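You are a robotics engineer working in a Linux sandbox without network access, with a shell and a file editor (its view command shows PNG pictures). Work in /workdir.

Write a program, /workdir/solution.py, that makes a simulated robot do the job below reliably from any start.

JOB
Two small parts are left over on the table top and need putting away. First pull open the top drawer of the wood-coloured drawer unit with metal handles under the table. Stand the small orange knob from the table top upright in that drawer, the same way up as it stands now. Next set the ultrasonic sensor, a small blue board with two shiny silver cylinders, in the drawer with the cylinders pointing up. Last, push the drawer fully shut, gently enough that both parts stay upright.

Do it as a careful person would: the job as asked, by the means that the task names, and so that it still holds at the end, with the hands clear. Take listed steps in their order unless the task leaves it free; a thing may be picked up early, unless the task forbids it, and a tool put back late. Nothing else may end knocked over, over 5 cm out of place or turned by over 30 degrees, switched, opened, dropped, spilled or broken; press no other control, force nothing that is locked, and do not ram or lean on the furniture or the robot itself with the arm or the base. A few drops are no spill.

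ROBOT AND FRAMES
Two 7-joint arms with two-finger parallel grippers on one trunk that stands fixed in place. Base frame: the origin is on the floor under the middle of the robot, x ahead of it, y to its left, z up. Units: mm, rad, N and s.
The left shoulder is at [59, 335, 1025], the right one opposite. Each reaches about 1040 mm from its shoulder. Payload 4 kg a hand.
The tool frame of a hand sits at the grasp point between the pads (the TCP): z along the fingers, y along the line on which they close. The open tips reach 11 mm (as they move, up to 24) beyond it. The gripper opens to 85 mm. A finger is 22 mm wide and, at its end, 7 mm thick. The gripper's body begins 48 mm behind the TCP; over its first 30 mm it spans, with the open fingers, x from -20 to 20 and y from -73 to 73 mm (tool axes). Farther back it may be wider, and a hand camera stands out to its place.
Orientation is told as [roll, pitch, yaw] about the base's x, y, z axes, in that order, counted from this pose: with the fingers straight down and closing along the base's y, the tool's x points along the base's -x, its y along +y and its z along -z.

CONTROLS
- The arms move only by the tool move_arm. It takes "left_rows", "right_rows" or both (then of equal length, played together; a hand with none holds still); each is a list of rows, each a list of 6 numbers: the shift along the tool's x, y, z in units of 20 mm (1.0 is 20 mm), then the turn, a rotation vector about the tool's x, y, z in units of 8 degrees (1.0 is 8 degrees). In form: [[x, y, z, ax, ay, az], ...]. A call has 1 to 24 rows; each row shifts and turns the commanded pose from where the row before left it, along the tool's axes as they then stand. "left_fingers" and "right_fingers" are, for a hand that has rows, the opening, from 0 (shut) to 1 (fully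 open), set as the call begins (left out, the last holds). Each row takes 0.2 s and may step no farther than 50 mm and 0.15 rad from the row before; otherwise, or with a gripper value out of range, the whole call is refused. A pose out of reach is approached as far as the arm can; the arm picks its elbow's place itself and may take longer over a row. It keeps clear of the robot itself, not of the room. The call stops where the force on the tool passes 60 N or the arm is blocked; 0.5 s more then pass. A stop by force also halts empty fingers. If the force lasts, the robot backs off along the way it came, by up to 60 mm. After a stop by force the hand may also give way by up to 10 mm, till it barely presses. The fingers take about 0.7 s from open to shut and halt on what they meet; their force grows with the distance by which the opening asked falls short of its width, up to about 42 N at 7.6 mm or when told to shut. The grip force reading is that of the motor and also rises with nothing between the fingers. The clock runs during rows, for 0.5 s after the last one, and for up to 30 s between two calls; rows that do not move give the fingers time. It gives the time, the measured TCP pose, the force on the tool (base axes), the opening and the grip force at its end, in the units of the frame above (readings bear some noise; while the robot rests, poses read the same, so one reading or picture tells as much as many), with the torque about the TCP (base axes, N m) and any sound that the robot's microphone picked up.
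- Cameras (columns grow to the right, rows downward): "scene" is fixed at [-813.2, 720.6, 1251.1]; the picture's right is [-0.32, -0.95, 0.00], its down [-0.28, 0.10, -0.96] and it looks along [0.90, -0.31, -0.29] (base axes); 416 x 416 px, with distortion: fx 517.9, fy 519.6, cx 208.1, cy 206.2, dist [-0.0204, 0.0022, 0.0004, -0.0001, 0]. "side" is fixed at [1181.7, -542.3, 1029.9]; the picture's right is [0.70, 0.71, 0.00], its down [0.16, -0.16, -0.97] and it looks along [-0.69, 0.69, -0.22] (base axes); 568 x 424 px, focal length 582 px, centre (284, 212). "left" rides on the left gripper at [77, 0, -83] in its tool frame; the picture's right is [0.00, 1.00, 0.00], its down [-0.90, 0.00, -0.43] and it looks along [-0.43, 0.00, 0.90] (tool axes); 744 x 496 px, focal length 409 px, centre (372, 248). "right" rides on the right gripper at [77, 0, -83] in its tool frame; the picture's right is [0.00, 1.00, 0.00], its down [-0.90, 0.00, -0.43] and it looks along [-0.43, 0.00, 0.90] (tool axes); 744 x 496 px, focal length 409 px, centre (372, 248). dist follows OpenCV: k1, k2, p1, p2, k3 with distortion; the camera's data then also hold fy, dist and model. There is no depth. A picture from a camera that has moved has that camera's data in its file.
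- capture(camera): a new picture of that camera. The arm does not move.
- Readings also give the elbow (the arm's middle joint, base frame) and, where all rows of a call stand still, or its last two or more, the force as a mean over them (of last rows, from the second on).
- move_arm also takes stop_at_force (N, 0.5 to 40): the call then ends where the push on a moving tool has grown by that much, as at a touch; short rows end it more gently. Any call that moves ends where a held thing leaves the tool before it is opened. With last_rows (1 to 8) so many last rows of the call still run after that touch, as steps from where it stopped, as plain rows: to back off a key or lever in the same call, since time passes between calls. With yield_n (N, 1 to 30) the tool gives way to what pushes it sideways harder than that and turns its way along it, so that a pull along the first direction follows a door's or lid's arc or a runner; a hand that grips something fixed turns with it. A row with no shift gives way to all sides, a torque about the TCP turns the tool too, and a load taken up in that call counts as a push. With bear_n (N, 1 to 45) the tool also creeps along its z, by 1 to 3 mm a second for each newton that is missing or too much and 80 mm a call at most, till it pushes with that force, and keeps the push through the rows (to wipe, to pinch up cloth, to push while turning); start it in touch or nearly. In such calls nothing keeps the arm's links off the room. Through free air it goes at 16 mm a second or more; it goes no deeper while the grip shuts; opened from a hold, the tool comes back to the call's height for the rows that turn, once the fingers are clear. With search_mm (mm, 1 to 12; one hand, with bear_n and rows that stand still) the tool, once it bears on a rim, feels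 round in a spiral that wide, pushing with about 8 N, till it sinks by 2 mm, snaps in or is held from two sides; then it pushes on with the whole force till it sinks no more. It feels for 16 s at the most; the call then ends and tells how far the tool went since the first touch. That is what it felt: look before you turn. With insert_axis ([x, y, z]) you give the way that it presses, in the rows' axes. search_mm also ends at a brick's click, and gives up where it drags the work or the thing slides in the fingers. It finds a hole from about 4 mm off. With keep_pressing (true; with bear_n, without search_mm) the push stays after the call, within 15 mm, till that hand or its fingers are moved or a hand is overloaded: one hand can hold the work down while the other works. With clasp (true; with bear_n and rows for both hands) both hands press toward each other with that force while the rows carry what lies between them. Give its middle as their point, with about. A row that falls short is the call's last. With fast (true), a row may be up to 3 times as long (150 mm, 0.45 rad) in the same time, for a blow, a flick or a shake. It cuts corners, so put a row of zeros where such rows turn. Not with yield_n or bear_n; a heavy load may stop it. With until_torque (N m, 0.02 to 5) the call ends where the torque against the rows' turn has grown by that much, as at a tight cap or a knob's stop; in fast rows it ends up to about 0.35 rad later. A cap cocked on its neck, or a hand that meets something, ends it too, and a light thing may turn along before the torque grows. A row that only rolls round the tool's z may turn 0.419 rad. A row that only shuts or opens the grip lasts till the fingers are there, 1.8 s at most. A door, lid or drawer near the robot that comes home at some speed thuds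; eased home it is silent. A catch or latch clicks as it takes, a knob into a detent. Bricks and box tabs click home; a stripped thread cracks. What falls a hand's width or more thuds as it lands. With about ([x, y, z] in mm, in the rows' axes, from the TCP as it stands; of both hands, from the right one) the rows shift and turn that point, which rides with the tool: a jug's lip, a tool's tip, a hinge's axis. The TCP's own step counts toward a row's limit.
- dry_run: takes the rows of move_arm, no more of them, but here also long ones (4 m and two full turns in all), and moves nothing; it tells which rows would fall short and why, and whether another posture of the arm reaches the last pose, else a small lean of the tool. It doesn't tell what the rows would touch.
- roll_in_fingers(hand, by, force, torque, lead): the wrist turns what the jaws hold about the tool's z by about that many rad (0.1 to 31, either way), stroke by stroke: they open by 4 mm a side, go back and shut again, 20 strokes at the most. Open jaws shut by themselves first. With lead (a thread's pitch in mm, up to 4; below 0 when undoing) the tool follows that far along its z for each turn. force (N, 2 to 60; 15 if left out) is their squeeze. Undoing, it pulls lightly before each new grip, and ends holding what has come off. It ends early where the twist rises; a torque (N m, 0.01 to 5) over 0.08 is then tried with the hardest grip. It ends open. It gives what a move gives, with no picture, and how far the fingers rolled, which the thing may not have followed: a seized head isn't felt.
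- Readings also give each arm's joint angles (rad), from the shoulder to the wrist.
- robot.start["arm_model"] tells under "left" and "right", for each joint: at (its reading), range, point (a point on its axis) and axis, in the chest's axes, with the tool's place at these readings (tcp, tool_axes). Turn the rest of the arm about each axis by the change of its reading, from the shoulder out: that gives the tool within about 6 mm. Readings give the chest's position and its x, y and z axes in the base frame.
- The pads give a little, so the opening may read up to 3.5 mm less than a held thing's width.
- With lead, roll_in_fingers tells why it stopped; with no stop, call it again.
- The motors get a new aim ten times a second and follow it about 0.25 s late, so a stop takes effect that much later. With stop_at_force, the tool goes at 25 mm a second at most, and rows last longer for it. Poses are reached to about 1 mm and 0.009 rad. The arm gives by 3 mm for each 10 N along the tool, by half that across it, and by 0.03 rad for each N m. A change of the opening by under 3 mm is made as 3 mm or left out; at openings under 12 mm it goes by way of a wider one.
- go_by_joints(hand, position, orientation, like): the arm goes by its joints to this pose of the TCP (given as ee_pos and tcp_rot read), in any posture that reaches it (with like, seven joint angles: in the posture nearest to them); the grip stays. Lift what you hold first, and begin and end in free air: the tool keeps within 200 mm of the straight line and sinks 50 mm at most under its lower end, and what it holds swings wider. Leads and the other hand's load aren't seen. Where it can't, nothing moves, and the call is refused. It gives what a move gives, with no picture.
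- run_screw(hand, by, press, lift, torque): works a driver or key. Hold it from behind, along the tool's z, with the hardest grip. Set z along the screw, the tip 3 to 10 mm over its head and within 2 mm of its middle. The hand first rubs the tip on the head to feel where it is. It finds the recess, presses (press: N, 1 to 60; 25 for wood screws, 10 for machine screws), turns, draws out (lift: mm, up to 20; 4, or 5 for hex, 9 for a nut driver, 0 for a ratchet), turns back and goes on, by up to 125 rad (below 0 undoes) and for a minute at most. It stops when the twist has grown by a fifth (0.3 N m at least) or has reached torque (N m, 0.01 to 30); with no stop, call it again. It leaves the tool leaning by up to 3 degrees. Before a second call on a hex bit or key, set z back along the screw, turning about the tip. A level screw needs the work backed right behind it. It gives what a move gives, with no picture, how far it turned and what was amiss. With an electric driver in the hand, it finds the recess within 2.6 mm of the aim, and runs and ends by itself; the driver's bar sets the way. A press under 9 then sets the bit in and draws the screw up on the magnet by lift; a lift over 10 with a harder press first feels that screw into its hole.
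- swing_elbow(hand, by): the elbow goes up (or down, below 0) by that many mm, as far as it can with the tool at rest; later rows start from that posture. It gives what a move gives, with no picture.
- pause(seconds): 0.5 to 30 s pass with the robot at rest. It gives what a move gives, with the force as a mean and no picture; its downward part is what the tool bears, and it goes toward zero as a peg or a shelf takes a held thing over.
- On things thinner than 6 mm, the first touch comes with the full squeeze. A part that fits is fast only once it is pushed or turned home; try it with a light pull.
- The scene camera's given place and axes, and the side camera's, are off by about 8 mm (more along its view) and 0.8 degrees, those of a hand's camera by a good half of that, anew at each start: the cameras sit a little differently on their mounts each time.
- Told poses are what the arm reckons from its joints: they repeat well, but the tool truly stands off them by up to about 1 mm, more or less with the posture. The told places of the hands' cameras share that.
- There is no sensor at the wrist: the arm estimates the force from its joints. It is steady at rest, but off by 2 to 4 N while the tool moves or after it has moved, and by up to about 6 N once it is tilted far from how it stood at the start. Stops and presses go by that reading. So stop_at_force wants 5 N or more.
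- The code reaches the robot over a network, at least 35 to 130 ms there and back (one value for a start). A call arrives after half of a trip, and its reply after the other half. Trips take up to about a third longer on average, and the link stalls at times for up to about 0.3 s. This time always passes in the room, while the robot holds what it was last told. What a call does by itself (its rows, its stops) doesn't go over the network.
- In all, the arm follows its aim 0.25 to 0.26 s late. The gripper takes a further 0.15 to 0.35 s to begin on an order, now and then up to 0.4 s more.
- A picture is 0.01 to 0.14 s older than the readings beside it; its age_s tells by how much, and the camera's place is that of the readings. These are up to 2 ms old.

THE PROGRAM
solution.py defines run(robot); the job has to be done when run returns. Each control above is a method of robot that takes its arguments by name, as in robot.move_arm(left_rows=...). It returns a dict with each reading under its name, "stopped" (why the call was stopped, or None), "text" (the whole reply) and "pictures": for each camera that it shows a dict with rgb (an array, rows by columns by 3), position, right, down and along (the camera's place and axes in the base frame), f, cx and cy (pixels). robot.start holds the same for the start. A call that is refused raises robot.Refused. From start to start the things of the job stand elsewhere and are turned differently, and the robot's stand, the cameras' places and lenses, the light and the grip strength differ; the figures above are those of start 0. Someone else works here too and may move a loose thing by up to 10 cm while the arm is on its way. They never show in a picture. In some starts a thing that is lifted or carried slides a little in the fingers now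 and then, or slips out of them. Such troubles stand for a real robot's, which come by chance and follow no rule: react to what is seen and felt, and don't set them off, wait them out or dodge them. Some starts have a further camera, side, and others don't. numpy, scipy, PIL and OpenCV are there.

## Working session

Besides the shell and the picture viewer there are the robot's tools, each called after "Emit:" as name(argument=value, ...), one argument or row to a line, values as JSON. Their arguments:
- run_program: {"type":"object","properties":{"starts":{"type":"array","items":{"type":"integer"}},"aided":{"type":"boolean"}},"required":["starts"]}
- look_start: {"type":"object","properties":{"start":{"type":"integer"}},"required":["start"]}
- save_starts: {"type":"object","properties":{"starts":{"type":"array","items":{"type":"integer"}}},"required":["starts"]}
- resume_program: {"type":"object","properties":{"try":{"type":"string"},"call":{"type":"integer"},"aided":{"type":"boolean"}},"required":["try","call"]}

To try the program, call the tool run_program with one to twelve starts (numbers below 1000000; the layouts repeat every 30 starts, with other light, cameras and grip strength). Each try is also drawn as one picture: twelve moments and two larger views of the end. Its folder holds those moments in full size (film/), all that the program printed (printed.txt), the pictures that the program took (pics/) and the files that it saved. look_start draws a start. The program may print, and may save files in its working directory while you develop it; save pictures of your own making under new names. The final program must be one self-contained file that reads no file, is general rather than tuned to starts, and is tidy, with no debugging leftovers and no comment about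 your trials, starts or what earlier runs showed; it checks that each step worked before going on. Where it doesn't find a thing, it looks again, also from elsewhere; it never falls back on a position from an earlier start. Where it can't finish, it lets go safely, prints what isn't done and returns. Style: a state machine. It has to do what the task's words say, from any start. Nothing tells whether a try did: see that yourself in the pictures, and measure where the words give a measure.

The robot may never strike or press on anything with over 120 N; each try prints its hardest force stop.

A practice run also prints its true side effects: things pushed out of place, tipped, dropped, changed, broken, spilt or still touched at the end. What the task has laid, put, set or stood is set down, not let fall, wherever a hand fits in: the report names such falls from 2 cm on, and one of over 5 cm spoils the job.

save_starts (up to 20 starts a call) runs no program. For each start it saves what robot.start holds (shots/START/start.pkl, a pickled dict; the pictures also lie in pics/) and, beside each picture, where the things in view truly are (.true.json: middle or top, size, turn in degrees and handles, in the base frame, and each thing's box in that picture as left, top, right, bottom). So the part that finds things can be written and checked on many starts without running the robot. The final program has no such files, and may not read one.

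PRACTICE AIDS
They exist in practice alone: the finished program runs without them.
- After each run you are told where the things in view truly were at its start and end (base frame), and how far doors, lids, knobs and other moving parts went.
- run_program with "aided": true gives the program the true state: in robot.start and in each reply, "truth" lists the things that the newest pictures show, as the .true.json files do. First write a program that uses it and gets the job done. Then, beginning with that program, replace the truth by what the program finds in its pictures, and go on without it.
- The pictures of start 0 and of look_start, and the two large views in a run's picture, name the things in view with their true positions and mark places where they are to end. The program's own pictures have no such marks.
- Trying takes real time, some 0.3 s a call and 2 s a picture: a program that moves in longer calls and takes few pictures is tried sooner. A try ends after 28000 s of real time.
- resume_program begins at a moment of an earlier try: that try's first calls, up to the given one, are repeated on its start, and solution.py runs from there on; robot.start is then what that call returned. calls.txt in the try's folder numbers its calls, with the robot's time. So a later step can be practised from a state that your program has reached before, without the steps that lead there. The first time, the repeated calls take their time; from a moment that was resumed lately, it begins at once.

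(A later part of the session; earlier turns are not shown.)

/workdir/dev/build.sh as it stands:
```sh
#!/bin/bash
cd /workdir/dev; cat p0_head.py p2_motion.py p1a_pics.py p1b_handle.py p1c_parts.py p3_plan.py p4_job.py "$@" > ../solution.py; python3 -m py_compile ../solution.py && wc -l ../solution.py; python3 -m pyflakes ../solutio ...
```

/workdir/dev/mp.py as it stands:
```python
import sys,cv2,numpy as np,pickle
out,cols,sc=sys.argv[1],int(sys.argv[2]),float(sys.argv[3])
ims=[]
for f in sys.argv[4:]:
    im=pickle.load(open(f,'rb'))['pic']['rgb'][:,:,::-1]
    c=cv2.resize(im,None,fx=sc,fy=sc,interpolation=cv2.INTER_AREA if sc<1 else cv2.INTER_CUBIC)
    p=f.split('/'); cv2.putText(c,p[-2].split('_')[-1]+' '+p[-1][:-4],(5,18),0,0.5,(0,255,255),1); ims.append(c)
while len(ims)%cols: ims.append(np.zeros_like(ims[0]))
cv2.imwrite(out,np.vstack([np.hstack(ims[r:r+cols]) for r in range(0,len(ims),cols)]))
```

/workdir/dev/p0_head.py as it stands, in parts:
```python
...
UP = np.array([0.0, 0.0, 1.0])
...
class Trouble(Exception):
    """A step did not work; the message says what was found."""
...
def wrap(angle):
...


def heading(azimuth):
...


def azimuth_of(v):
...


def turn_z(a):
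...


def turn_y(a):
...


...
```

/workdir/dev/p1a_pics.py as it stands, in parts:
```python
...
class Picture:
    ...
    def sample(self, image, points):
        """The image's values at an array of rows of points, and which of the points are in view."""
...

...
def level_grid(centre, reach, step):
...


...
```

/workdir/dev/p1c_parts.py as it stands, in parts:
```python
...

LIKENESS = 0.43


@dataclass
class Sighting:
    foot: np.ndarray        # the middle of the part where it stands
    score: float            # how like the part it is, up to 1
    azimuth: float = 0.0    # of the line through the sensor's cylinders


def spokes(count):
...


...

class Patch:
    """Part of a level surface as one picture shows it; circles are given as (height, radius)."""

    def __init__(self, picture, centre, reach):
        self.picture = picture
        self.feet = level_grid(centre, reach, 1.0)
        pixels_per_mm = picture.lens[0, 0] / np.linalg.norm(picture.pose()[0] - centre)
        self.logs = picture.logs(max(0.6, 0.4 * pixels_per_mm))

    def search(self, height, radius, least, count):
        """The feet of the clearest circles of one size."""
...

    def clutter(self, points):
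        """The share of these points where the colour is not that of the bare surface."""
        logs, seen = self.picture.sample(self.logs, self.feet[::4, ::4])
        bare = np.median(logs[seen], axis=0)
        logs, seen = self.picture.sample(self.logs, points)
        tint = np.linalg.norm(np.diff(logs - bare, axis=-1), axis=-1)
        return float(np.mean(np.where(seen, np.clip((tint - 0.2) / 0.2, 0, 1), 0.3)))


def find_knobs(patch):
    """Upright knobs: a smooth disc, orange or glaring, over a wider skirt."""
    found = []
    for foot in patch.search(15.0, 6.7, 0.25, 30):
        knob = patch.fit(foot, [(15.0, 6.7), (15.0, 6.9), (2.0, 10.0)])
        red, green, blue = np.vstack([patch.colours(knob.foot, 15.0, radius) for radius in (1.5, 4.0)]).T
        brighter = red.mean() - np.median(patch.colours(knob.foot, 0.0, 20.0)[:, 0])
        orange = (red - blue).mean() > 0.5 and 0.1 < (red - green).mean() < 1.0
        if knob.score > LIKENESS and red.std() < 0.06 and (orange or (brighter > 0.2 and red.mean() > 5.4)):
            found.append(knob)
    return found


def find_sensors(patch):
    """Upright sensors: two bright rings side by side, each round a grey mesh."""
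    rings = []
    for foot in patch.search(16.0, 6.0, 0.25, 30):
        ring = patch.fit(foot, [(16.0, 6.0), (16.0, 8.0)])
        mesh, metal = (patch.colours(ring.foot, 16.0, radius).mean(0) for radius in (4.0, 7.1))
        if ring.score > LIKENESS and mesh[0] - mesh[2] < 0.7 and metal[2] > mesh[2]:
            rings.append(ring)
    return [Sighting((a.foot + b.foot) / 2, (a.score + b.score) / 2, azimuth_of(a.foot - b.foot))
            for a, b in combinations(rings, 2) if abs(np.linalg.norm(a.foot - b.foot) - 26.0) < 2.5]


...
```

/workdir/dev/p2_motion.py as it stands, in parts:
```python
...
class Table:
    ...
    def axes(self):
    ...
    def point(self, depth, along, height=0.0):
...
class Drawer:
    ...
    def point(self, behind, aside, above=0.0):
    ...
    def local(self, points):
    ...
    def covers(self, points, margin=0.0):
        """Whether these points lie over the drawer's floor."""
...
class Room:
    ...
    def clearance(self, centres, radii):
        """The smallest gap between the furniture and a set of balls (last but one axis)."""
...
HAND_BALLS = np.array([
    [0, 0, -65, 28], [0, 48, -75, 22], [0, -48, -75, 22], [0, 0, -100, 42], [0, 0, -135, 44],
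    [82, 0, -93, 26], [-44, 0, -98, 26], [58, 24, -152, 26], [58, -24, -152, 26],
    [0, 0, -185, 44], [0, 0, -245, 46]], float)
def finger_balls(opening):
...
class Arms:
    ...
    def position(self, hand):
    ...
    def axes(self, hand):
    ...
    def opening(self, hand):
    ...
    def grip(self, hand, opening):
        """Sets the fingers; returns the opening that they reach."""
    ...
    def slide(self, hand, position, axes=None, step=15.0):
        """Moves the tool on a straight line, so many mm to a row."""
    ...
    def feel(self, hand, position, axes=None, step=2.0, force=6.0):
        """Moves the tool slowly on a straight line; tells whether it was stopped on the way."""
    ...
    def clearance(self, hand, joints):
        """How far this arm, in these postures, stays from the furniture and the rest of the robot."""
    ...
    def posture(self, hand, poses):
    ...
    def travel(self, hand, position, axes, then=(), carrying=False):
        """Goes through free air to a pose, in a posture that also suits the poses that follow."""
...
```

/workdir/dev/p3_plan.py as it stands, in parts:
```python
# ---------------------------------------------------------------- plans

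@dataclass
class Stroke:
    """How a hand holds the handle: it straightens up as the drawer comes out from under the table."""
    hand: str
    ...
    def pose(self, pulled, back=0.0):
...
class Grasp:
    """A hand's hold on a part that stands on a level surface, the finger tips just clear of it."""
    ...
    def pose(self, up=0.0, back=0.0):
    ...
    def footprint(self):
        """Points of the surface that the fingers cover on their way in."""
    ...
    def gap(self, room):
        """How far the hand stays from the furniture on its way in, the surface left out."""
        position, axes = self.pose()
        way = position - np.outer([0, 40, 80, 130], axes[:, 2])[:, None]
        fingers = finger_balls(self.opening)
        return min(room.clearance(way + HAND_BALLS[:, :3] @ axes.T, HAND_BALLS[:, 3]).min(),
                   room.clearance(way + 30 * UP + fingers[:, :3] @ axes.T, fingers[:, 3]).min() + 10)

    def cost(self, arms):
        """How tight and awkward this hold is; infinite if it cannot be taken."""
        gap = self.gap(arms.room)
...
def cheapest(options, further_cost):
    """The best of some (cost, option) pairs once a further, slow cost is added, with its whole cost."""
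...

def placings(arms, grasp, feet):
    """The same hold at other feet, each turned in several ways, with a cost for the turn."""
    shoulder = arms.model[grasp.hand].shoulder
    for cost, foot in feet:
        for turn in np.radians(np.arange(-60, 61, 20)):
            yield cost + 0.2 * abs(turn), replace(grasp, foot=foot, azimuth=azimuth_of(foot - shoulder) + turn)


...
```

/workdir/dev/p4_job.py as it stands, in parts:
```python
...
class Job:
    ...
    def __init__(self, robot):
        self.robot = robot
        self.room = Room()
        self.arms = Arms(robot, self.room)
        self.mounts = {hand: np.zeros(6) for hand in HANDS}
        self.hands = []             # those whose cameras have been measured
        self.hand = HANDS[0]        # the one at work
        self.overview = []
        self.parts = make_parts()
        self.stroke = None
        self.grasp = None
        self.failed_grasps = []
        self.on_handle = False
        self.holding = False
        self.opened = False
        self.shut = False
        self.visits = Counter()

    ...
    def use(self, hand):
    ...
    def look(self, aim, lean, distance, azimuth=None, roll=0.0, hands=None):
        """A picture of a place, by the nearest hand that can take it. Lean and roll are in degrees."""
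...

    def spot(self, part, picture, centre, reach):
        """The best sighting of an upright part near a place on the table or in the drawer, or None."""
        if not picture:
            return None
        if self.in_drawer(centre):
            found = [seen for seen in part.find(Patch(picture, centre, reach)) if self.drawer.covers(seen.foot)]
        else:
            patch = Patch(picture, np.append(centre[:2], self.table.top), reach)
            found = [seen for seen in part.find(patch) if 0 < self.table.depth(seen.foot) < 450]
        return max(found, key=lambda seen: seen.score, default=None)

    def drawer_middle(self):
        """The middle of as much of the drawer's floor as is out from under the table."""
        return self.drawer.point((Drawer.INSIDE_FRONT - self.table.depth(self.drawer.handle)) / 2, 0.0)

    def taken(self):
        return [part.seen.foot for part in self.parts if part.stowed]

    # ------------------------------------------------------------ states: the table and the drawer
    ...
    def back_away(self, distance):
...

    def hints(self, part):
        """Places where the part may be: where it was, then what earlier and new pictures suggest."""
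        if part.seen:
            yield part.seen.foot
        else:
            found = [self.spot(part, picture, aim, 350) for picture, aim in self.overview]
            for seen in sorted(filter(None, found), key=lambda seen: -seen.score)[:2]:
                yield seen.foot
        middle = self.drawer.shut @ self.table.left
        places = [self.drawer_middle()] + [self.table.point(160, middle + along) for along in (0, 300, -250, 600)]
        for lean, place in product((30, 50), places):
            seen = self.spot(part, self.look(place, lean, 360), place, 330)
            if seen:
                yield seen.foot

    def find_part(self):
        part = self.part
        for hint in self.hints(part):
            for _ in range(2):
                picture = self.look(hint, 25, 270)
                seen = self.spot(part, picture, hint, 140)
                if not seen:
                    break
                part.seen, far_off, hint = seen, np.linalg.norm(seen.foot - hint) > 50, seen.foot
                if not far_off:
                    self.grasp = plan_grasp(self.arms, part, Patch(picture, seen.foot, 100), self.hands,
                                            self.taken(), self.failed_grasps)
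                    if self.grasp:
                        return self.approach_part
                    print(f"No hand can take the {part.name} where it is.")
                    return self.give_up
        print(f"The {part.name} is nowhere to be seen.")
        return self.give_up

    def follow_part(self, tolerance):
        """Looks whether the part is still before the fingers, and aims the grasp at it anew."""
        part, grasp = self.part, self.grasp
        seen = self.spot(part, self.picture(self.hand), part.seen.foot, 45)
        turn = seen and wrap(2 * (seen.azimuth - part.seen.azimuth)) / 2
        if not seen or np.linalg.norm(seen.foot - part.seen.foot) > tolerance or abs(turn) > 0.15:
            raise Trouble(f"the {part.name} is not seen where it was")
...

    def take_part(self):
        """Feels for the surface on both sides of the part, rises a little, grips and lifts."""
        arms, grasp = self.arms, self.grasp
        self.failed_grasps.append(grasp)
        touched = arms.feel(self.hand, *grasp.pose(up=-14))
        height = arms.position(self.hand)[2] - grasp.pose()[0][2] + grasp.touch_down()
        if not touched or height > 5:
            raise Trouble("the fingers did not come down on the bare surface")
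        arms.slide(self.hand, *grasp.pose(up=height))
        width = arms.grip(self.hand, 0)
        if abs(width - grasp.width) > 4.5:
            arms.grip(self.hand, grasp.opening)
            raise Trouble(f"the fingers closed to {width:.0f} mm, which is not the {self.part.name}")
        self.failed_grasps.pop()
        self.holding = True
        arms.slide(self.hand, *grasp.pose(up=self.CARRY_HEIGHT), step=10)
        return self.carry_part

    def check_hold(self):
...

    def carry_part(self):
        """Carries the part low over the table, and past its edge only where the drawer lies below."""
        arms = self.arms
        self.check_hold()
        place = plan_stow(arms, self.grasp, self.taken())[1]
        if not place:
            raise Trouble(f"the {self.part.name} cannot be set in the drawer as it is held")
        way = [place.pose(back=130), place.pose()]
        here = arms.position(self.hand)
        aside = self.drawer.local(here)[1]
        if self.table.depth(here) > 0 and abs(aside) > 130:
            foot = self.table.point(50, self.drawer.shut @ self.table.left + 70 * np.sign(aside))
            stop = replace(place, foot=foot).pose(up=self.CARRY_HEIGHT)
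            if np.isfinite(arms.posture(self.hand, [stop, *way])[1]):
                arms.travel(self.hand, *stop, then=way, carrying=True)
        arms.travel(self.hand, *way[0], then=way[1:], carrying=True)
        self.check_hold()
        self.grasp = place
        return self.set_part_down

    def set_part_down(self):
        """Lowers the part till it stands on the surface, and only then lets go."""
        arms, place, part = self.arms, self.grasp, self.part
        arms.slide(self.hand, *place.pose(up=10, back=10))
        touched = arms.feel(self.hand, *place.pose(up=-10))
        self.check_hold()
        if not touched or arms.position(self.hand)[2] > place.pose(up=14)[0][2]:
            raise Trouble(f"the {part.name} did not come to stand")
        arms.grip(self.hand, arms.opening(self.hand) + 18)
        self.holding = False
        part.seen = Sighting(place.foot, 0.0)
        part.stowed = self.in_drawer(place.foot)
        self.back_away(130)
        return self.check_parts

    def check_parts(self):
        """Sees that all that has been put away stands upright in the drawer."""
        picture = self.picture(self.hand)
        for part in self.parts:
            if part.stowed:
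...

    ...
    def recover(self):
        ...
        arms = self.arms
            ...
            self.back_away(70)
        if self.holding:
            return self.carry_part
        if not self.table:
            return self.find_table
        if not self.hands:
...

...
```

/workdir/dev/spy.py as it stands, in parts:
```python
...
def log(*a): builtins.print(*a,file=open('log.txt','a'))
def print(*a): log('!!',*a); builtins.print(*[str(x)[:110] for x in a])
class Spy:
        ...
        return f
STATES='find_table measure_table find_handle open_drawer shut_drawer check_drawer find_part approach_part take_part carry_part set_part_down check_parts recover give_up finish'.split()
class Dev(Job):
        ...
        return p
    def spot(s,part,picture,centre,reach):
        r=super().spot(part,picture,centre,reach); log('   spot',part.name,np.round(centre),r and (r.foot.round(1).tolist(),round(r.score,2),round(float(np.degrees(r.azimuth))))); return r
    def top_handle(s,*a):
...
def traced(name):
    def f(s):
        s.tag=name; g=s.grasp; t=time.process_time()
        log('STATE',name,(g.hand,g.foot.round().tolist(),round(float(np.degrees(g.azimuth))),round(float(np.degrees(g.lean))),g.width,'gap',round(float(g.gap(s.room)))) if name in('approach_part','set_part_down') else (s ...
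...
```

```bash
cd /workdir && grep -A13 'STATE approach' runs/011_start10/log.txt | tail -14 | cut -c1-175 | grep -v cpu; grep 'STATE approach' runs/011_start10/log.txt | tail -8; echo;  grep -A8 'STATE approach' runs/011_start15/log.txt | tail -9 | cut -c1-175 | grep -v cpu; python3 dev/mp.py view/a.jpg 3 0.66 $(ls runs/011_start10/c*tipped.pkl) $(ls runs/011_start10/c*approach*.pkl | tail -1) $(ls runs/011_start12/c*.pkl | tail -1) $(ls runs/011_start15/c*approach*.pkl | tail -1)
```

```text
STATE approach_part ('right', [570.0, -240.0, 488.0], -9, 5, 43.0, 'gap', 7)
   175 go r 384.4 [573.3, -235.5, 642.7] F [-0.2, -0.4, 0.8] op 65.3 0.0 q [0.19, 1.02, 0.01, 1.89, 0.0, -0.07, -0.14] dq 0.06  
   176 go r 386.2 [559.0, -238.8, 623.0] F [-1.1, 0.3, 0.9] op 65.3 0.1 q [0.2, 1.08, 0.0, 1.7, 0.12, 0.28, -0.46] dq 0.01  
   177 mo r 387.6 [558.9, -238.7, 623.1] F [-1.2, 0.3, 0.9] op 65.3 0.0 q [0.2, 1.07, 0.0, 1.7, 0.12, 0.28, -0.46] dq   
   pic 45
   spot sensor [ 570. -240.  488.] ([569.5, -240.5, 488.1], 0.84, 82)
   179 mo r 389.7 [566.4, -239.3, 541.2] F [-0.9, 0.8, 0.0] op 65.3 0.0 q [0.2, 1.26, 0.01, 1.59, 0.12, 0.21, -0.45] dq   
   pic 46
   spot sensor [ 570. -240.  488.] ([569.0, -240.8, 488.1], 0.85, 81)
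STATE take_part 
   181 mo r 391.3 [566.2, -239.1, 536.3] F [-0.6, 0.8, 0.3] op 64.7 0.1 q [0.2, 1.28, 0.01, 1.58, 0.12, 0.2, -0.45] dq  stopped in row 4 (right hand): the force on the tool ch
!! take_part: the fingers did not come down on the bare surface
STATE approach_part ('right', [570.0, -240.0, 488.0], -8, 5, 43.0, 'gap', 7)
STATE approach_part ('right', [571.0, -240.0, 488.0], -9, 5, 43.0, 'gap', 7)
STATE approach_part ('right', [570.0, -240.0, 488.0], -9, 5, 43.0, 'gap', 7)
STATE approach_part ('right', [570.0, -240.0, 488.0], -8, 5, 43.0, 'gap', 6)
STATE approach_part ('right', [570.0, -240.0, 488.0], -8, 5, 43.0, 'gap', 7)
STATE approach_part ('right', [570.0, -240.0, 488.0], -9, 5, 43.0, 'gap', 7)
STATE approach_part ('right', [570.0, -240.0, 488.0], -9, 5, 43.0, 'gap', 7)
STATE approach_part ('right', [570.0, -240.0, 488.0], -9, 5, 43.0, 'gap', 7)

STATE approach_part ('left', [482.0, -242.0, 487.0], -114, 25, 20.0, 'gap', 8)
   134 go r 386.7 [365.7, -587.6, 1045.0] F [-1.2, 1.7, -3.3] op 70.0 0.0 q [-0.67, 0.09, 0.03, 1.79, -0.0, 1.06, 0.0] dq 0.03  
   135 go l 391.1 [412.2, 72.1, 741.4] F [1.8, 1.5, -0.5] op 42.5 0.1 q [0.25, 0.97, -0.23, 1.57, -0.22, 0.97, 0.79] dq 0.01  
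   136 go l 394.2 [503.6, -193.0, 616.1] F [0.0, 1.5, -0.6] op 42.5 0.0 q [0.6, 1.37, -0.21, 0.97, -0.33, 0.74, 1.59] dq 0.05  
   137 mo l 395.6 [503.7, -193.1, 616.2] F [0.0, 1.4, -0.6] op 42.5 0.0 q [0.6, 1.37, -0.21, 0.97, -0.33, 0.74, 1.59] dq   
   pic 34
   spot knob [ 482. -242.  487.] ([485.5, -241.0, 486.9], 0.71, 0)
   139 mo l 397.5 [490.2, -230.1, 542.7] F [1.2, 4.1, -1.0] op 42.5 0.0 q [0.67, 1.56, -0.21, 0.75, -0.33, 0.74, 1.56] dq   
   pic 35
```

View /workdir/view/a.jpg

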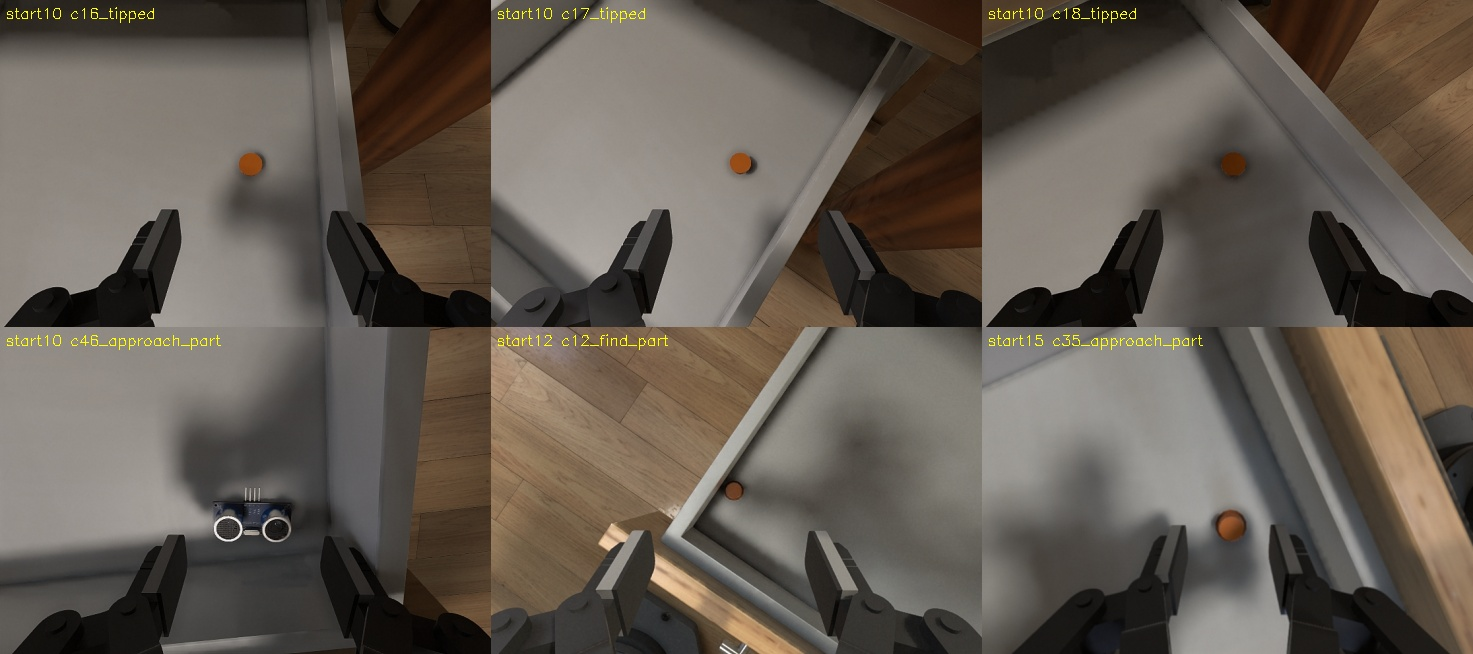

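```bash
cd /workdir/dev && python3 - <<'E'
s=open('p1c_parts.py').read()
s=s.replace('''    azimuth: float = 0.0    # of the line through the sensor's cylinders
''','''    azimuth: float = 0.0    # across the sensor's board; of a part on its side, where its top points
    lie: str = "upright"    # or "on its side", or "upside down"
''')
s=s.replace('''    def clutter(self, points):
        """The share of these points where the colour is not that of the bare surface."""
        logs, seen = self.picture.sample(self.logs, self.feet[::4, ::4])
        bare = np.median(logs[seen], axis=0)
        logs, seen = self.picture.sample(self.logs, points)
        tint = np.linalg.norm(np.diff(logs - bare, axis=-1), axis=-1)
        return float(np.mean(np.where(seen, np.clip((tint - 0.2) / 0.2, 0, 1), 0.3)))
''','''    def clutter(self, points):
        """The share of these points where the colour is not that of the bare surface."""
        logs, seen = self.picture.sample(self.logs, points)
        tint = np.linalg.norm(np.diff(logs - self.bare, axis=-1), axis=-1)
        return float(np.mean(np.where(seen, np.clip((tint - 0.2) / 0.2, 0, 1), 0.3)))

    def shadow(self, solid):
        """The area that a convex solid at the patch's middle hides, as a small image of the patch."""
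        sight = self.centre - self.picture.pose()[0]
        flat = (solid - np.outer(solid[:, 2], sight / sight[2]))[:, :2] * [1, -1]
        mask = np.zeros((4 * 91, 4 * 91), np.float32)
        cv2.fillConvexPoly(mask, cv2.convexHull(np.round(4 * flat + 181.5).astype(np.int32)), 1)
        return cv2.resize(mask, (91, 91), interpolation=cv2.INTER_AREA)

    def match(self, shapes, paint):
        """Of some (solids, sighting) pairs, the one whose outline and paint fit best, and where."""
        logs, seen = self.picture.sample(self.logs, self.feet)
        edges, painted = edge_field(logs) * seen[..., None], paint(logs - self.bare) * seen
        best = None
        for solids, sighting in shapes:
            masks = [self.shadow(solid) for solid in solids]
            whole = np.max(masks, 0)
            outline = edge_field(cv2.GaussianBlur(whole, (0, 0), 0.5)[..., None], 0.3)
            border = cv2.dilate(whole, np.ones((9, 9))) - whole
            core = masks[0] / masks[0].sum() - border / border.sum()
            score = 0.4 * cv2.filter2D(painted, -1, core) + 0.6 * sum(
                cv2.filter2D(edges[..., k], -1, outline[..., k]) for k in range(2)
            ) / np.linalg.norm(outline, axis=-1).sum()
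            if best is None or score.max() > best.score:
                best = replace(sighting, foot=self.feet.reshape(-1, 3)[score.argmax()].copy(),
                               score=float(score.max()))
        return best
''')
s=s.replace('''        self.picture = picture
        self.feet = level_grid(centre, reach, 1.0)
''','''        self.picture, self.centre = picture, centre
        self.feet = level_grid(centre, reach, 1.0)
''').replace('''        self.logs = picture.logs(max(0.6, 0.4 * pixels_per_mm))
''','''        self.logs = picture.logs(max(0.6, 0.4 * pixels_per_mm))
        self.bare = np.median(picture.sample(self.logs, level_grid(centre, 60, 4.0))[0], axis=(0, 1))
''')
s=s.replace('''class Patch:''','''def edge_field(image, faint=0.02):
    """At each pixel the direction of the edge, its angle doubled so that its sign does not count."""
    down, across = np.gradient(image, axis=(0, 1))
    field = np.stack([(across ** 2 - down ** 2).sum(-1), 2 * (across * down).sum(-1)], -1)
    return field / ((across ** 2 + down ** 2).sum(-1, keepdims=True) + faint ** 2)


class Patch:''')
s=s.replace('''        if knob.score > LIKENESS and red.std() < 0.06 and (orange or (brighter > 0.2 and red.mean() > 5.4)):
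            found.append(knob)''','''        glaring = brighter > 0.2 and red.mean() > 5.4 and red.std() < 0.06
        if knob.score > LIKENESS and ((orange and (red - green).std() < 0.06) or glaring):
            found.append(knob)''')
s=s.replace("(a.score + b.score) / 2, azimuth_of(a.foot - b.foot))","(a.score + b.score) / 2, azimuth_of(np.cross(UP, a.foot - b.foot)))")
s=s[:s.index("@dataclass\nclass Part:")]+'''def frustum(centre, low, high):
    """Points round an upright solid of revolution whose ends are given as (height, radius)."""
    return np.vstack([centre + height * UP + radius * spokes(24) for height, radius in (low, high)])


@dataclass
class Part:
    name: str
    find: object            # finds it in a patch where it stands upright
    solids: list            # its shape as convex solids, the painted one first
    paint: object           # how much a colour, told against the bare surface, is its own: 0 to 1
    side_tilt: float        # how far it has turned when it lies on its side
    width: float            # along its y
    depth: float            # along its x; None if it is round
    seen: Sighting = None
    handled: bool = False
    stowed: bool = False

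    def tipped_shapes(self):
        """Its solids as they lie in each way but upright, with a sighting to match."""
        for lie, tilt, count in (("on its side", self.side_tilt, 36), ("upside down", np.pi, 18 if self.depth else 1)):
            solids = [solid @ turn_y(tilt).T for solid in self.solids]
            low, high = np.vstack(solids).min(0), np.vstack(solids).max(0)
            foot = np.append((low + high)[:2] / 2, low[2])
            for azimuth in np.radians(10) * np.arange(count):
                yield [(solid - foot) @ turn_z(azimuth).T for solid in solids], Sighting(None, 0.0, azimuth, lie)

    def find_tipped(self, patch):
        seen = patch.match(self.tipped_shapes(), self.paint)
        return [seen] if seen.score > TIPPED_LIKENESS else []


def make_parts():
    origin, aside = np.zeros(3), 13 * heading(np.pi / 2)
    knob = [frustum(origin, (2.5, 7.7), (15.0, 6.8)), frustum(origin, (0.0, 10.0), (2.5, 10.0))]
    sensor = [np.array(list(product((-10, 10), (-22.5, 22.5), (2.5, 4.1)))),
              frustum(aside, (4.0, 8.0), (16.0, 8.0)), frustum(-aside, (4.0, 8.0), (16.0, 8.0))]

    def orange(tint):
        return np.clip((tint[..., 0] - tint[..., 2]) / 0.7, 0, 1)

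    def blue(tint):
        return np.clip((tint[..., 2] - tint[..., 0]) / 0.4, 0, 1)

    return [Part("knob", find_knobs, knob, orange, np.pi / 2, 20.0, None),
            Part("sensor", find_sensors, sensor, blue, np.radians(101), 43.0, 18.0)]
'''
s=s.replace("LIKENESS = 0.43\n","LIKENESS = 0.43\nTIPPED_LIKENESS = 0.45\n")
open('p1c_parts.py','w').write(s)

s=open('p3_plan.py').read()
s=s.replace('''        fingers = finger_balls(self.opening)
        return min(room.clearance(way + HAND_BALLS[:, :3] @ axes.T, HAND_BALLS[:, 3]).min(),
                   room.clearance(way + 30 * UP + fingers[:, :3] @ axes.T, fingers[:, 3]).min() + 10)
''','''        fingers = finger_balls(self.opening)
        centres = way + fingers[:, :3] @ axes.T
        centres[..., 2] = np.maximum(centres[..., 2], self.foot[2] + fingers[:, 3] + 27)
        return min(room.clearance(way + HAND_BALLS[:, :3] @ axes.T, HAND_BALLS[:, 3]).min(),
                   room.clearance(centres, fingers[:, 3]).min() + 4)
''')
s=s[:s.index("def placings(")]+'''def holds(part, shoulder):
    """Ways to take a part as it lies: (azimuth, width, cost, pitches that turn it toward upright)."""
    seen = part.seen
    if part.depth is None and seen.lie != "on its side":
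        around = azimuth_of(seen.foot - shoulder) + np.radians(np.arange(-180, 180, 20))
        ways = [(azimuth, part.width, 0.0, (PITCH, -PITCH)) for azimuth in around]
    else:
        side = seen.lie == "on its side"
        across = 16.0 if side else part.depth
        ways = [(seen.azimuth, part.width, 0.0, (PITCH,) if side else (PITCH, -PITCH)),
                (seen.azimuth + np.pi, part.width, 0.0, (-PITCH,) if side else (PITCH, -PITCH)),
                (seen.azimuth + np.pi / 2, across, 1.5, ()), (seen.azimuth - np.pi / 2, across, 1.5, ())]
    return [(*way[:3], ()) for way in ways] if seen.lie == "upright" else ways


def plan_place(arms, grasp, spots, facing=None):
    """Where among the (cost, foot) spots a part held like this is best set down, and at what cost.

    A part that is still to be righted has its top toward facing, counted from the hand's azimuth;
    it is put where the hand can come at it from that side.
    """
    shoulder = arms.model[grasp.hand].shoulder
    most = 60 if grasp.lean > 0 and facing is None else 180
    options = [(cost + 0.2 * abs(turn), replace(grasp, foot=foot, azimuth=azimuth_of(foot - shoulder) + turn))
               for cost, foot in spots for turn in np.radians(np.arange(-most, most + 1, 20))]

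    def further_cost(place):
        cost = place.cost(arms)
        if facing is not None and np.isfinite(cost):
            cost += replace(place, azimuth=place.azimuth + facing + np.pi, lean=np.radians(40)).cost(arms)
        return cost

    return cheapest(options, further_cost)


def plan_move(arms, part, patch, hands, spots, failed):
    """The best grasp for a part and the place to take it to, or None. A tipped part is turned on the way."""
    seen, options, places = part.seen, [], {}
    upright = seen.lie == "upright"
    for hand in hands:
        shoulder = arms.model[hand].shoulder
        for (azimuth, width, cost, pitches), spare in product(holds(part, shoulder), (22.0, 12.0)):
            grasp = Grasp(hand, seen.foot, azimuth, 0.0, width, width + spare + 8 * (width == part.depth))
            cost += (22 - spare) / 10 + 12 * patch.clutter(grasp.footprint())
            cost += 0.2 * abs(wrap(azimuth - azimuth_of(seen.foot - shoulder)))
            cost += sum(4 * np.cos((azimuth - other.azimuth) / 2) ** 20 for other in failed
                        if np.linalg.norm(other.foot - grasp.foot) < 15)
            for lean, pitch in product(np.radians(np.arange(-35, 56, 5)), (0.0, *pitches)):
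                if pitch == 0 and lean > 0:
                    effort = 3 * abs(lean - np.radians(25)) + 6 * (not upright)
                elif pitch != 0 and -0.62 < lean + pitch < 0.97:
                    effort = 0.0
                else:
                    continue
                options.append((cost + effort, (replace(grasp, lean=lean), pitch)))

    def place_for(grasp, pitch):
        facing = None if upright or pitch else round(wrap(seen.azimuth - grasp.azimuth), 1)
        key = (grasp.hand, round(grasp.lean + pitch, 2), grasp.width, grasp.opening, facing)
        if key not in places:
            places[key] = plan_place(arms, replace(grasp, lean=grasp.lean + pitch), spots, facing)
        return places[key]

    def further_cost(option):
        cost = option[0].cost(arms)
        return cost + place_for(*option)[0] if np.isfinite(cost) else cost

    best = cheapest(options, further_cost)[1]
    return best and (best[0], place_for(*best)[1])
'''
s=s.replace("# ---------------------------------------------------------------- plans\n","# ---------------------------------------------------------------- plans\n\nPITCH = np.radians(70.0)    # turns a part far enough to settle on its next face\n\n",1)
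open('p3_plan.py','w').write(s)

s=open('p4_job.py').read()
s=s.replace("        self.grasp = None\n","        self.grasp = None\n        self.place = None\n")
a=s.index("    def spot(self"); b=s.index("    def drawer_middle")
s=s[:a]+'''    def spot(self, part, picture, centre, reach, tipped=False):
        """The best sighting of a part near a place on the table or in the drawer, or None."""
        if not picture:
            return None
        in_drawer = self.in_drawer(centre)
        patch = Patch(picture, centre if in_drawer else np.append(centre[:2], self.table.top), reach)
        for find in (part.find, part.find_tipped)[:1 + tipped]:
            found = [seen for seen in find(patch) if (self.drawer.covers(seen.foot) if in_drawer
                                                      else 0 < self.table.depth(seen.foot) < 450)]
            if found:
                return max(found, key=lambda seen: seen.score)
        return None

'''+s[b:]
s=s.replace('''    def taken(self):
        return [part.seen.foot for part in self.parts if part.stowed]
''','''    def spots(self):
        """(cost, foot) for places in the drawer and, dearer, for bare places on the table over it."""
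        spots = []
        for behind, aside in product(range(120, 260, 15), range(-100, 101, 25)):
            foot = self.drawer.point(behind, aside)
            spots.append((0.01 * max(self.table.depth(foot) + 40, 0) + 0.003 * abs(abs(aside) - 50), foot))
        middle = self.drawer.shut @ self.table.left
        patches = [Patch(picture, self.table.point(80, middle), 1) for picture, _ in self.overview]
        for depth, along in product((55, 100), range(-120, 241, 60)):
            foot = self.table.point(depth, middle + along)
            if min(patch.clutter(level_grid(foot, 45, 5.0)) for patch in patches) < 0.03:
                spots.append((8 + 0.003 * abs(along), foot))
        taken = [part.seen.foot for part in self.parts if part.seen and part is not self.part]
        taken += [place.foot for place in self.failed_places]
        return [(cost, foot) for cost, foot in spots if all(np.linalg.norm(foot - other) > 85 for other in taken)]
''')
s=s.replace("        self.failed_grasps = []\n","        self.failed_grasps = []\n        self.failed_places = []\n")
a=s.index("    def hints(self, part):"); b=s.index("    def take_part(self):")
s=s[:a]+'''    def hints(self, part):
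        """Places where the part may be: where it was, then what earlier and new pictures suggest."""
        if part.seen:
            yield part.seen.foot
        else:
            found = [self.spot(part, picture, aim, 350) for picture, aim in self.overview]
            for seen in sorted(filter(None, found), key=lambda seen: -seen.score)[:2]:
                yield seen.foot
        middle = self.drawer.shut @ self.table.left
        table = [self.table.point(160, middle + along) for along in (0, 300, -250, 600)]
        drawer = [self.drawer_middle() + self.table.left * aside for aside in (-70, 70) if part.handled]
        places = drawer + table if part.seen and self.in_drawer(part.seen.foot) else table[:1] + drawer + table[1:]
        for lean, place in product((25, 45), places):
            in_drawer = self.in_drawer(place)
            picture = self.look(place, lean, 280 if in_drawer else 360)
            seen = self.spot(part, picture, place, 170 if in_drawer else 330, tipped=in_drawer)
            if seen:
                yield seen.foot

    def find_part(self):
        """Follows each hint till the part is seen from straight above."""
        part = self.part
        for hint in self.hints(part):
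            for _ in range(3):
                picture = self.look(hint, 25, 220 if part.handled else 270)
                seen = self.spot(part, picture, hint, 150, tipped=part.handled)
                if not seen:
                    break
                if np.linalg.norm(seen.foot - hint) < (50 if seen.lie == "upright" else 15):
                    part.seen, self.patch = seen, Patch(picture, seen.foot, 1)
                    return self.plan_part
                hint = seen.foot
        print(f"The {part.name} is nowhere to be seen.")
        return self.give_up

    def plan_part(self):
        part = self.part
        move = plan_move(self.arms, part, self.patch, self.hands, self.spots(), self.failed_grasps)
        if part.seen.lie == "upright" and self.in_drawer(part.seen.foot):
            tried = any(np.linalg.norm(grasp.foot - part.seen.foot) < 15 for grasp in self.failed_grasps)
            if tried or not move or move[0].gap(self.room) < 15:
                print(f"The {part.name} has come to stand in the drawer where it is best left alone.")
                part.stowed = True
                return self.check_parts
        if not move:
            print(f"No hand can take the {part.name} where it is.")
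            return self.give_up
        self.grasp, self.place = move
        return self.approach_part

    def follow_part(self, tolerance):
        """Looks whether the part is still before the fingers, and aims the grasp at it anew."""
        part, grasp = self.part, self.grasp
        seen = self.spot(part, self.picture(self.hand), part.seen.foot, 45)
        turn = seen and wrap(2 * (seen.azimuth - part.seen.azimuth)) / 2
        if not seen or np.linalg.norm(seen.foot - part.seen.foot) > tolerance or abs(turn) > 0.15:
            raise Trouble(f"the {part.name} is not seen where it was")
        part.seen = seen
        grasp.foot, grasp.azimuth = seen.foot, grasp.azimuth + turn

    def approach_part(self):
        arms, grasp = self.arms, self.grasp
        self.use(grasp.hand)
        self.failed_grasps.append(grasp)
        arms.travel(self.hand, *grasp.pose(back=110), then=[grasp.pose()])
        arms.grip(self.hand, grasp.opening)
        upright = self.part.seen.lie == "upright"
        if upright:
            self.follow_part(12)
        arms.slide(self.hand, *grasp.pose(up=15, back=12))
        if upright:
            self.follow_part(6)
        return self.take_part

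'''+s[b:]
s=s.replace("""        self.failed_grasps.append(grasp)
        touched = arms.feel""","""        touched = arms.feel""")
s=s.replace("""        self.failed_grasps.pop()
        self.holding = True
""","""        self.failed_grasps.clear()
        self.holding = self.part.handled = True
""")
s=s.replace("        self.overview = []\n        self.parts","        self.overview = []\n        self.patch = None           # the surface round the part that is to be taken\n        self.parts")
a=s.index("    def carry_part(self):"); b=s.index("    def check_parts(self):")
s=s[:a]+'''    def carry_part(self):
        """Carries the part low over the table, and past its edge only where the drawer lies below."""
        arms, place = self.arms, self.place
        self.check_hold()
        to_drawer = self.in_drawer(place.foot)
        way = [place.pose(back=130) if to_drawer else place.pose(up=self.CARRY_HEIGHT), place.pose()]
        here = arms.position(self.hand)
        aside = self.drawer.local(here)[1]
        if to_drawer and not self.in_drawer(here) and abs(aside) > 130:
            foot = self.table.point(50, self.drawer.shut @ self.table.left + 70 * np.sign(aside))
            stop = replace(place, foot=foot).pose(up=self.CARRY_HEIGHT)
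            if np.isfinite(arms.posture(self.hand, [stop, *way])[1]):
                arms.travel(self.hand, *stop, then=way, carrying=True)
        arms.travel(self.hand, *way[0], then=way[1:], carrying=True)
        self.check_hold()
        return self.set_part_down

    def set_part_down(self):
        """Lowers the part till it stands on the surface, and only then lets go."""
        arms, place, part = self.arms, self.place, self.part
        upright = part.seen.lie == "upright"
        self.failed_places.append(place)
        arms.slide(self.hand, *place.pose(up=10 if upright else 22, back=10))
        touched = arms.feel(self.hand, *place.pose(up=-10))
        self.check_hold()
        if not touched or arms.position(self.hand)[2] > place.pose(up=14 if upright else 22)[0][2]:
            raise Trouble(f"the {part.name} did not come to stand")
        self.failed_places.pop()
        arms.grip(self.hand, min(arms.opening(self.hand) + 18, place.opening + 2))
        self.holding = False
        part.seen = Sighting(place.foot, 0.0)
        part.stowed = upright and self.in_drawer(place.foot)
        self.back_away(130)
        return self.check_parts if part.stowed else self.find_part

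'''+s[b:]
s=s.replace('''        if self.holding:
            return self.carry_part
        if not self.table:''','''        if self.holding:
            self.place = plan_place(arms, self.place, self.spots())[1] or self.place
            return self.carry_part
        if not self.table:''')
open('p4_job.py','w').write(s)
s=open('spy.py').read()
s=s.replace("def spot(s,part,picture,centre,reach):\n        r=super().spot(part,picture,centre,reach)","def spot(s,part,picture,centre,reach,tipped=False):\n        r=super().spot(part,picture,centre,reach,tipped)").replace("round(float(np.degrees(r.azimuth)))))","round(float(np.degrees(r.azimuth))),r.lie))").replace("find_part approach_part","find_part plan_part approach_part").replace("g=s.grasp;","g=s.grasp if name=='approach_part' else s.place;")
open('spy.py','w').write(s)
E
cat > tip.py <<'E'
class Tip(Dev):
    """dev: rolls each part through side, upside down, side ... using the truth where vision is wrong; saves views"""
    steps=0
    def plan_part(s):
        part=s.part
        if s.steps>=SEQ: s.steps=0; s.parts.remove(part); s.visits.clear(); return s.find_part if s.part else s.finish
        s.steps+=1; s.visits.clear(); real=part.seen
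        part.seen=replace(real,lie='upside down') if real.lie=='upright' else replace(real,azimuth=real.azimuth+np.pi) if real.lie=='on its side' and s.steps==2 else real
        sp=s.spots(); sp=[(c,f) for c,f in sp if s.in_drawer(f)!=ONTABLE(s)]
        move=plan_move(s.arms,part,s.patch,s.hands,sp,s.failed_grasps)
        if not move: builtins.print('no move'); s.steps=99; part.seen=real; return s.plan_part
        s.grasp,s.place=move
        return s.approach_part
    def find_part(s):
        part=s.part; s.tag='find'
        if not part.handled: return Dev.find_part(s)
        s.look(part.seen.foot,25,220); t=[t for t in s.robot.truth if part.name in t['name']]
        if not t: s.steps=99; return s.plan_part
        t=t[0]; c=np.append(t['centre'][:2],part.seen.foot[2]); s.tag='tipped'
        s.look(c+[40,30,0],40,280); p=s.look(c,25,220); seen=s.spot(part,p,c,60,True)
        dl=s.place.lean-s.grasp.lean; face=s.place.azimuth+(0 if (dl>0)==(s.lie=='upside down') else np.pi)
        lie='upright' if t['tilt']<30 else 'on its side' if t['tilt']<150 else 'upside down'; s.lie=lie
        log('TRUE',part.name,t['centre'],t['tilt'],t['yaw'],'face',round(float(np.degrees(wrap(face)))),'seen',seen and (seen.lie,round(seen.score,2),round(float(np.degrees(wrap(seen.azimuth)))),(seen.foot-c).round().tolist()[:2]))
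        part.seen=Sighting(seen.foot if seen and np.linalg.norm(seen.foot-c)<8 else c,1,face,lie); s.patch=Patch(p,c,1)
        return s.plan_part
    lie='upright'
    def approach_part(s):
        if s.steps==1: s.lie='upright'
        return Dev.approach_part(s)
SEQ=4
ONTABLE=lambda s:s.table.edge<640
def run(robot):
    try: Tip(Spy(robot)).run()
    except Exception: log(traceback.format_exc()); raise
E
./build.sh spy.py tip.py
```

```text
1513 ../solution.py
```

Emit:
run_program(
  starts=[19,22],
  aided=true,
)

```text
start 19: the program ran to its end; ended at 572 s after 186 calls; force stops 0; side effects: spare knob tipped; picture: runs/012_start19/film.png
truly, at the start (base frame, mm): top pedestal drawer middle [1003.0, -120.0, 503.0], slid to 0.0 (shut 0.0, open 455.0); spare knob middle [737.0, -123.0, 767.0], turned -107.0 degrees; ultrasonic sensor middle [843.0, -99.0, 768.0], turned 85.0 degrees; sponge middle [760.0, -410.0, 776.0]; pliers middle [818.0, -268.0, 768.0], turned -20.0 degrees
truly, at the end (base frame, mm): top pedestal drawer middle [664.0, -120.0, 503.0], slid to 338.5 (shut 0.0, open 455.0); spare knob middle [618.0, 33.0, 500.0], turned 127.0 degrees; top pedestal drawer inside top [725.0, -120.0, 490.0], turned -90.0 degrees; ultrasonic sensor middle [636.0, -42.0, 498.0], turned -23.0 degrees
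truly, parts that move: top pedestal drawer slides from 0 (shut) to 455 (open) mm: 0 at the start, 0 to 338.8 on the way, 338.5 at the end; test key slides from 0 (shut) to 3 (open) mm: -0 at the start, -0 to -0 on the way, -0 at the end; sprung contact slides from 0 (shut) to 3 (open) mm: 0 at the start, 0 to 0 on the way, 0 at the end; servo dial turns from -120 (shut) to 120 (open) degrees: -120 at the start, -120 to -120 on the way, -120 at the end; ribbon end turns from 0 (shut) to 75 (open) degrees: -0 at the start, -0 to -0 on the way, -0 at the end; kitchen scale tare button slides from 0 (shut) to 2 (open) mm: -0 at the start, -0 to -0 on the way, -0 at the end; solder wire turns from 0 (shut) to 70 (open) degrees: 0 at the start, 0 to 0 on the way, 0 at the end; solder wire turns from 0 (shut) to 70 (open) degrees: 0 at the start, 0 to 0 on the way, 0 at the end
take_part: the fingers closed to 20 mm, which is not the sensor
take_part: the fingers closed to 21 mm, which is not the sensor
take_part: the fingers closed to 20 mm, which is not the sensor
Not done: shutting the drawer.

start 22: the program ran to its end; ended at 596 s after 184 calls; force stops 0; side effects: range sensor tipped; spare knob tipped; picture: runs/012_start22/film.png
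truly, at the start (base frame, mm): top pedestal drawer middle [953.0, -170.0, 503.0], slid to 0.0 (shut 0.0, open 455.0); spare knob middle [862.0, -21.0, 767.0], turned 140.0 degrees; ultrasonic sensor middle [701.0, -108.0, 768.0], turned -111.0 degrees; sponge middle [710.0, -460.0, 776.0]; pliers middle [768.0, -318.0, 768.0], turned -20.0 degrees; kitchen scale tare button middle [804.0, -505.0, 779.0], slid to -0.0 (shut 0.0, open 2.0); kitchen scale middle [890.0, -450.0, 769.0], turned -90.0 degrees
truly, at the end (base frame, mm): top pedestal drawer middle [613.0, -170.0, 503.0], slid to 339.7 (shut 0.0, open 455.0); spare knob middle [627.0, -202.0, 770.0], turned -136.0 degrees; top pedestal drawer inside top [673.0, -170.0, 490.0], turned -90.0 degrees; ultrasonic sensor middle [675.0, -168.0, 773.0], turned -86.0 degrees
truly, parts that move: top pedestal drawer slides from 0 (shut) to 455 (open) mm: 0 at the start, 0 to 339.7 on the way, 339.7 at the end; kitchen scale tare button slides from 0 (shut) to 2 (open) mm: -0 at the start, -0 to -0 on the way, -0 at the end; test key slides from 0 (shut) to 3 (open) mm: -0 at the start, -0 to -0 on the way, -0 at the end; sprung contact slides from 0 (shut) to 3 (open) mm: 0 at the start, 0 to 0 on the way, 0 at the end; servo dial turns from -120 (shut) to 120 (open) degrees: -120 at the start, -120 to -120 on the way, -120 at the end; solder wire turns from 0 (shut) to 70 (open) degrees: 0 at the start, 0 to 0 on the way, 0 at the end; middle pedestal drawer slides from 0 (shut) to 455 (open) mm: 0 at the start, 0 to 0 on the way, 0 at the end; fume fan switch turns from 11 (shut) to -11 (open) degrees: 11 at the start, 11 to 11 on the way, 11 at the end
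carry_part: stopped (right hand): the held thing left the tool; the commanded pose is now the measured one
carry_part: stopped (right hand): the held thing left the tool; the commanded pose is now the measured one
Not done: shutting the drawer.
```

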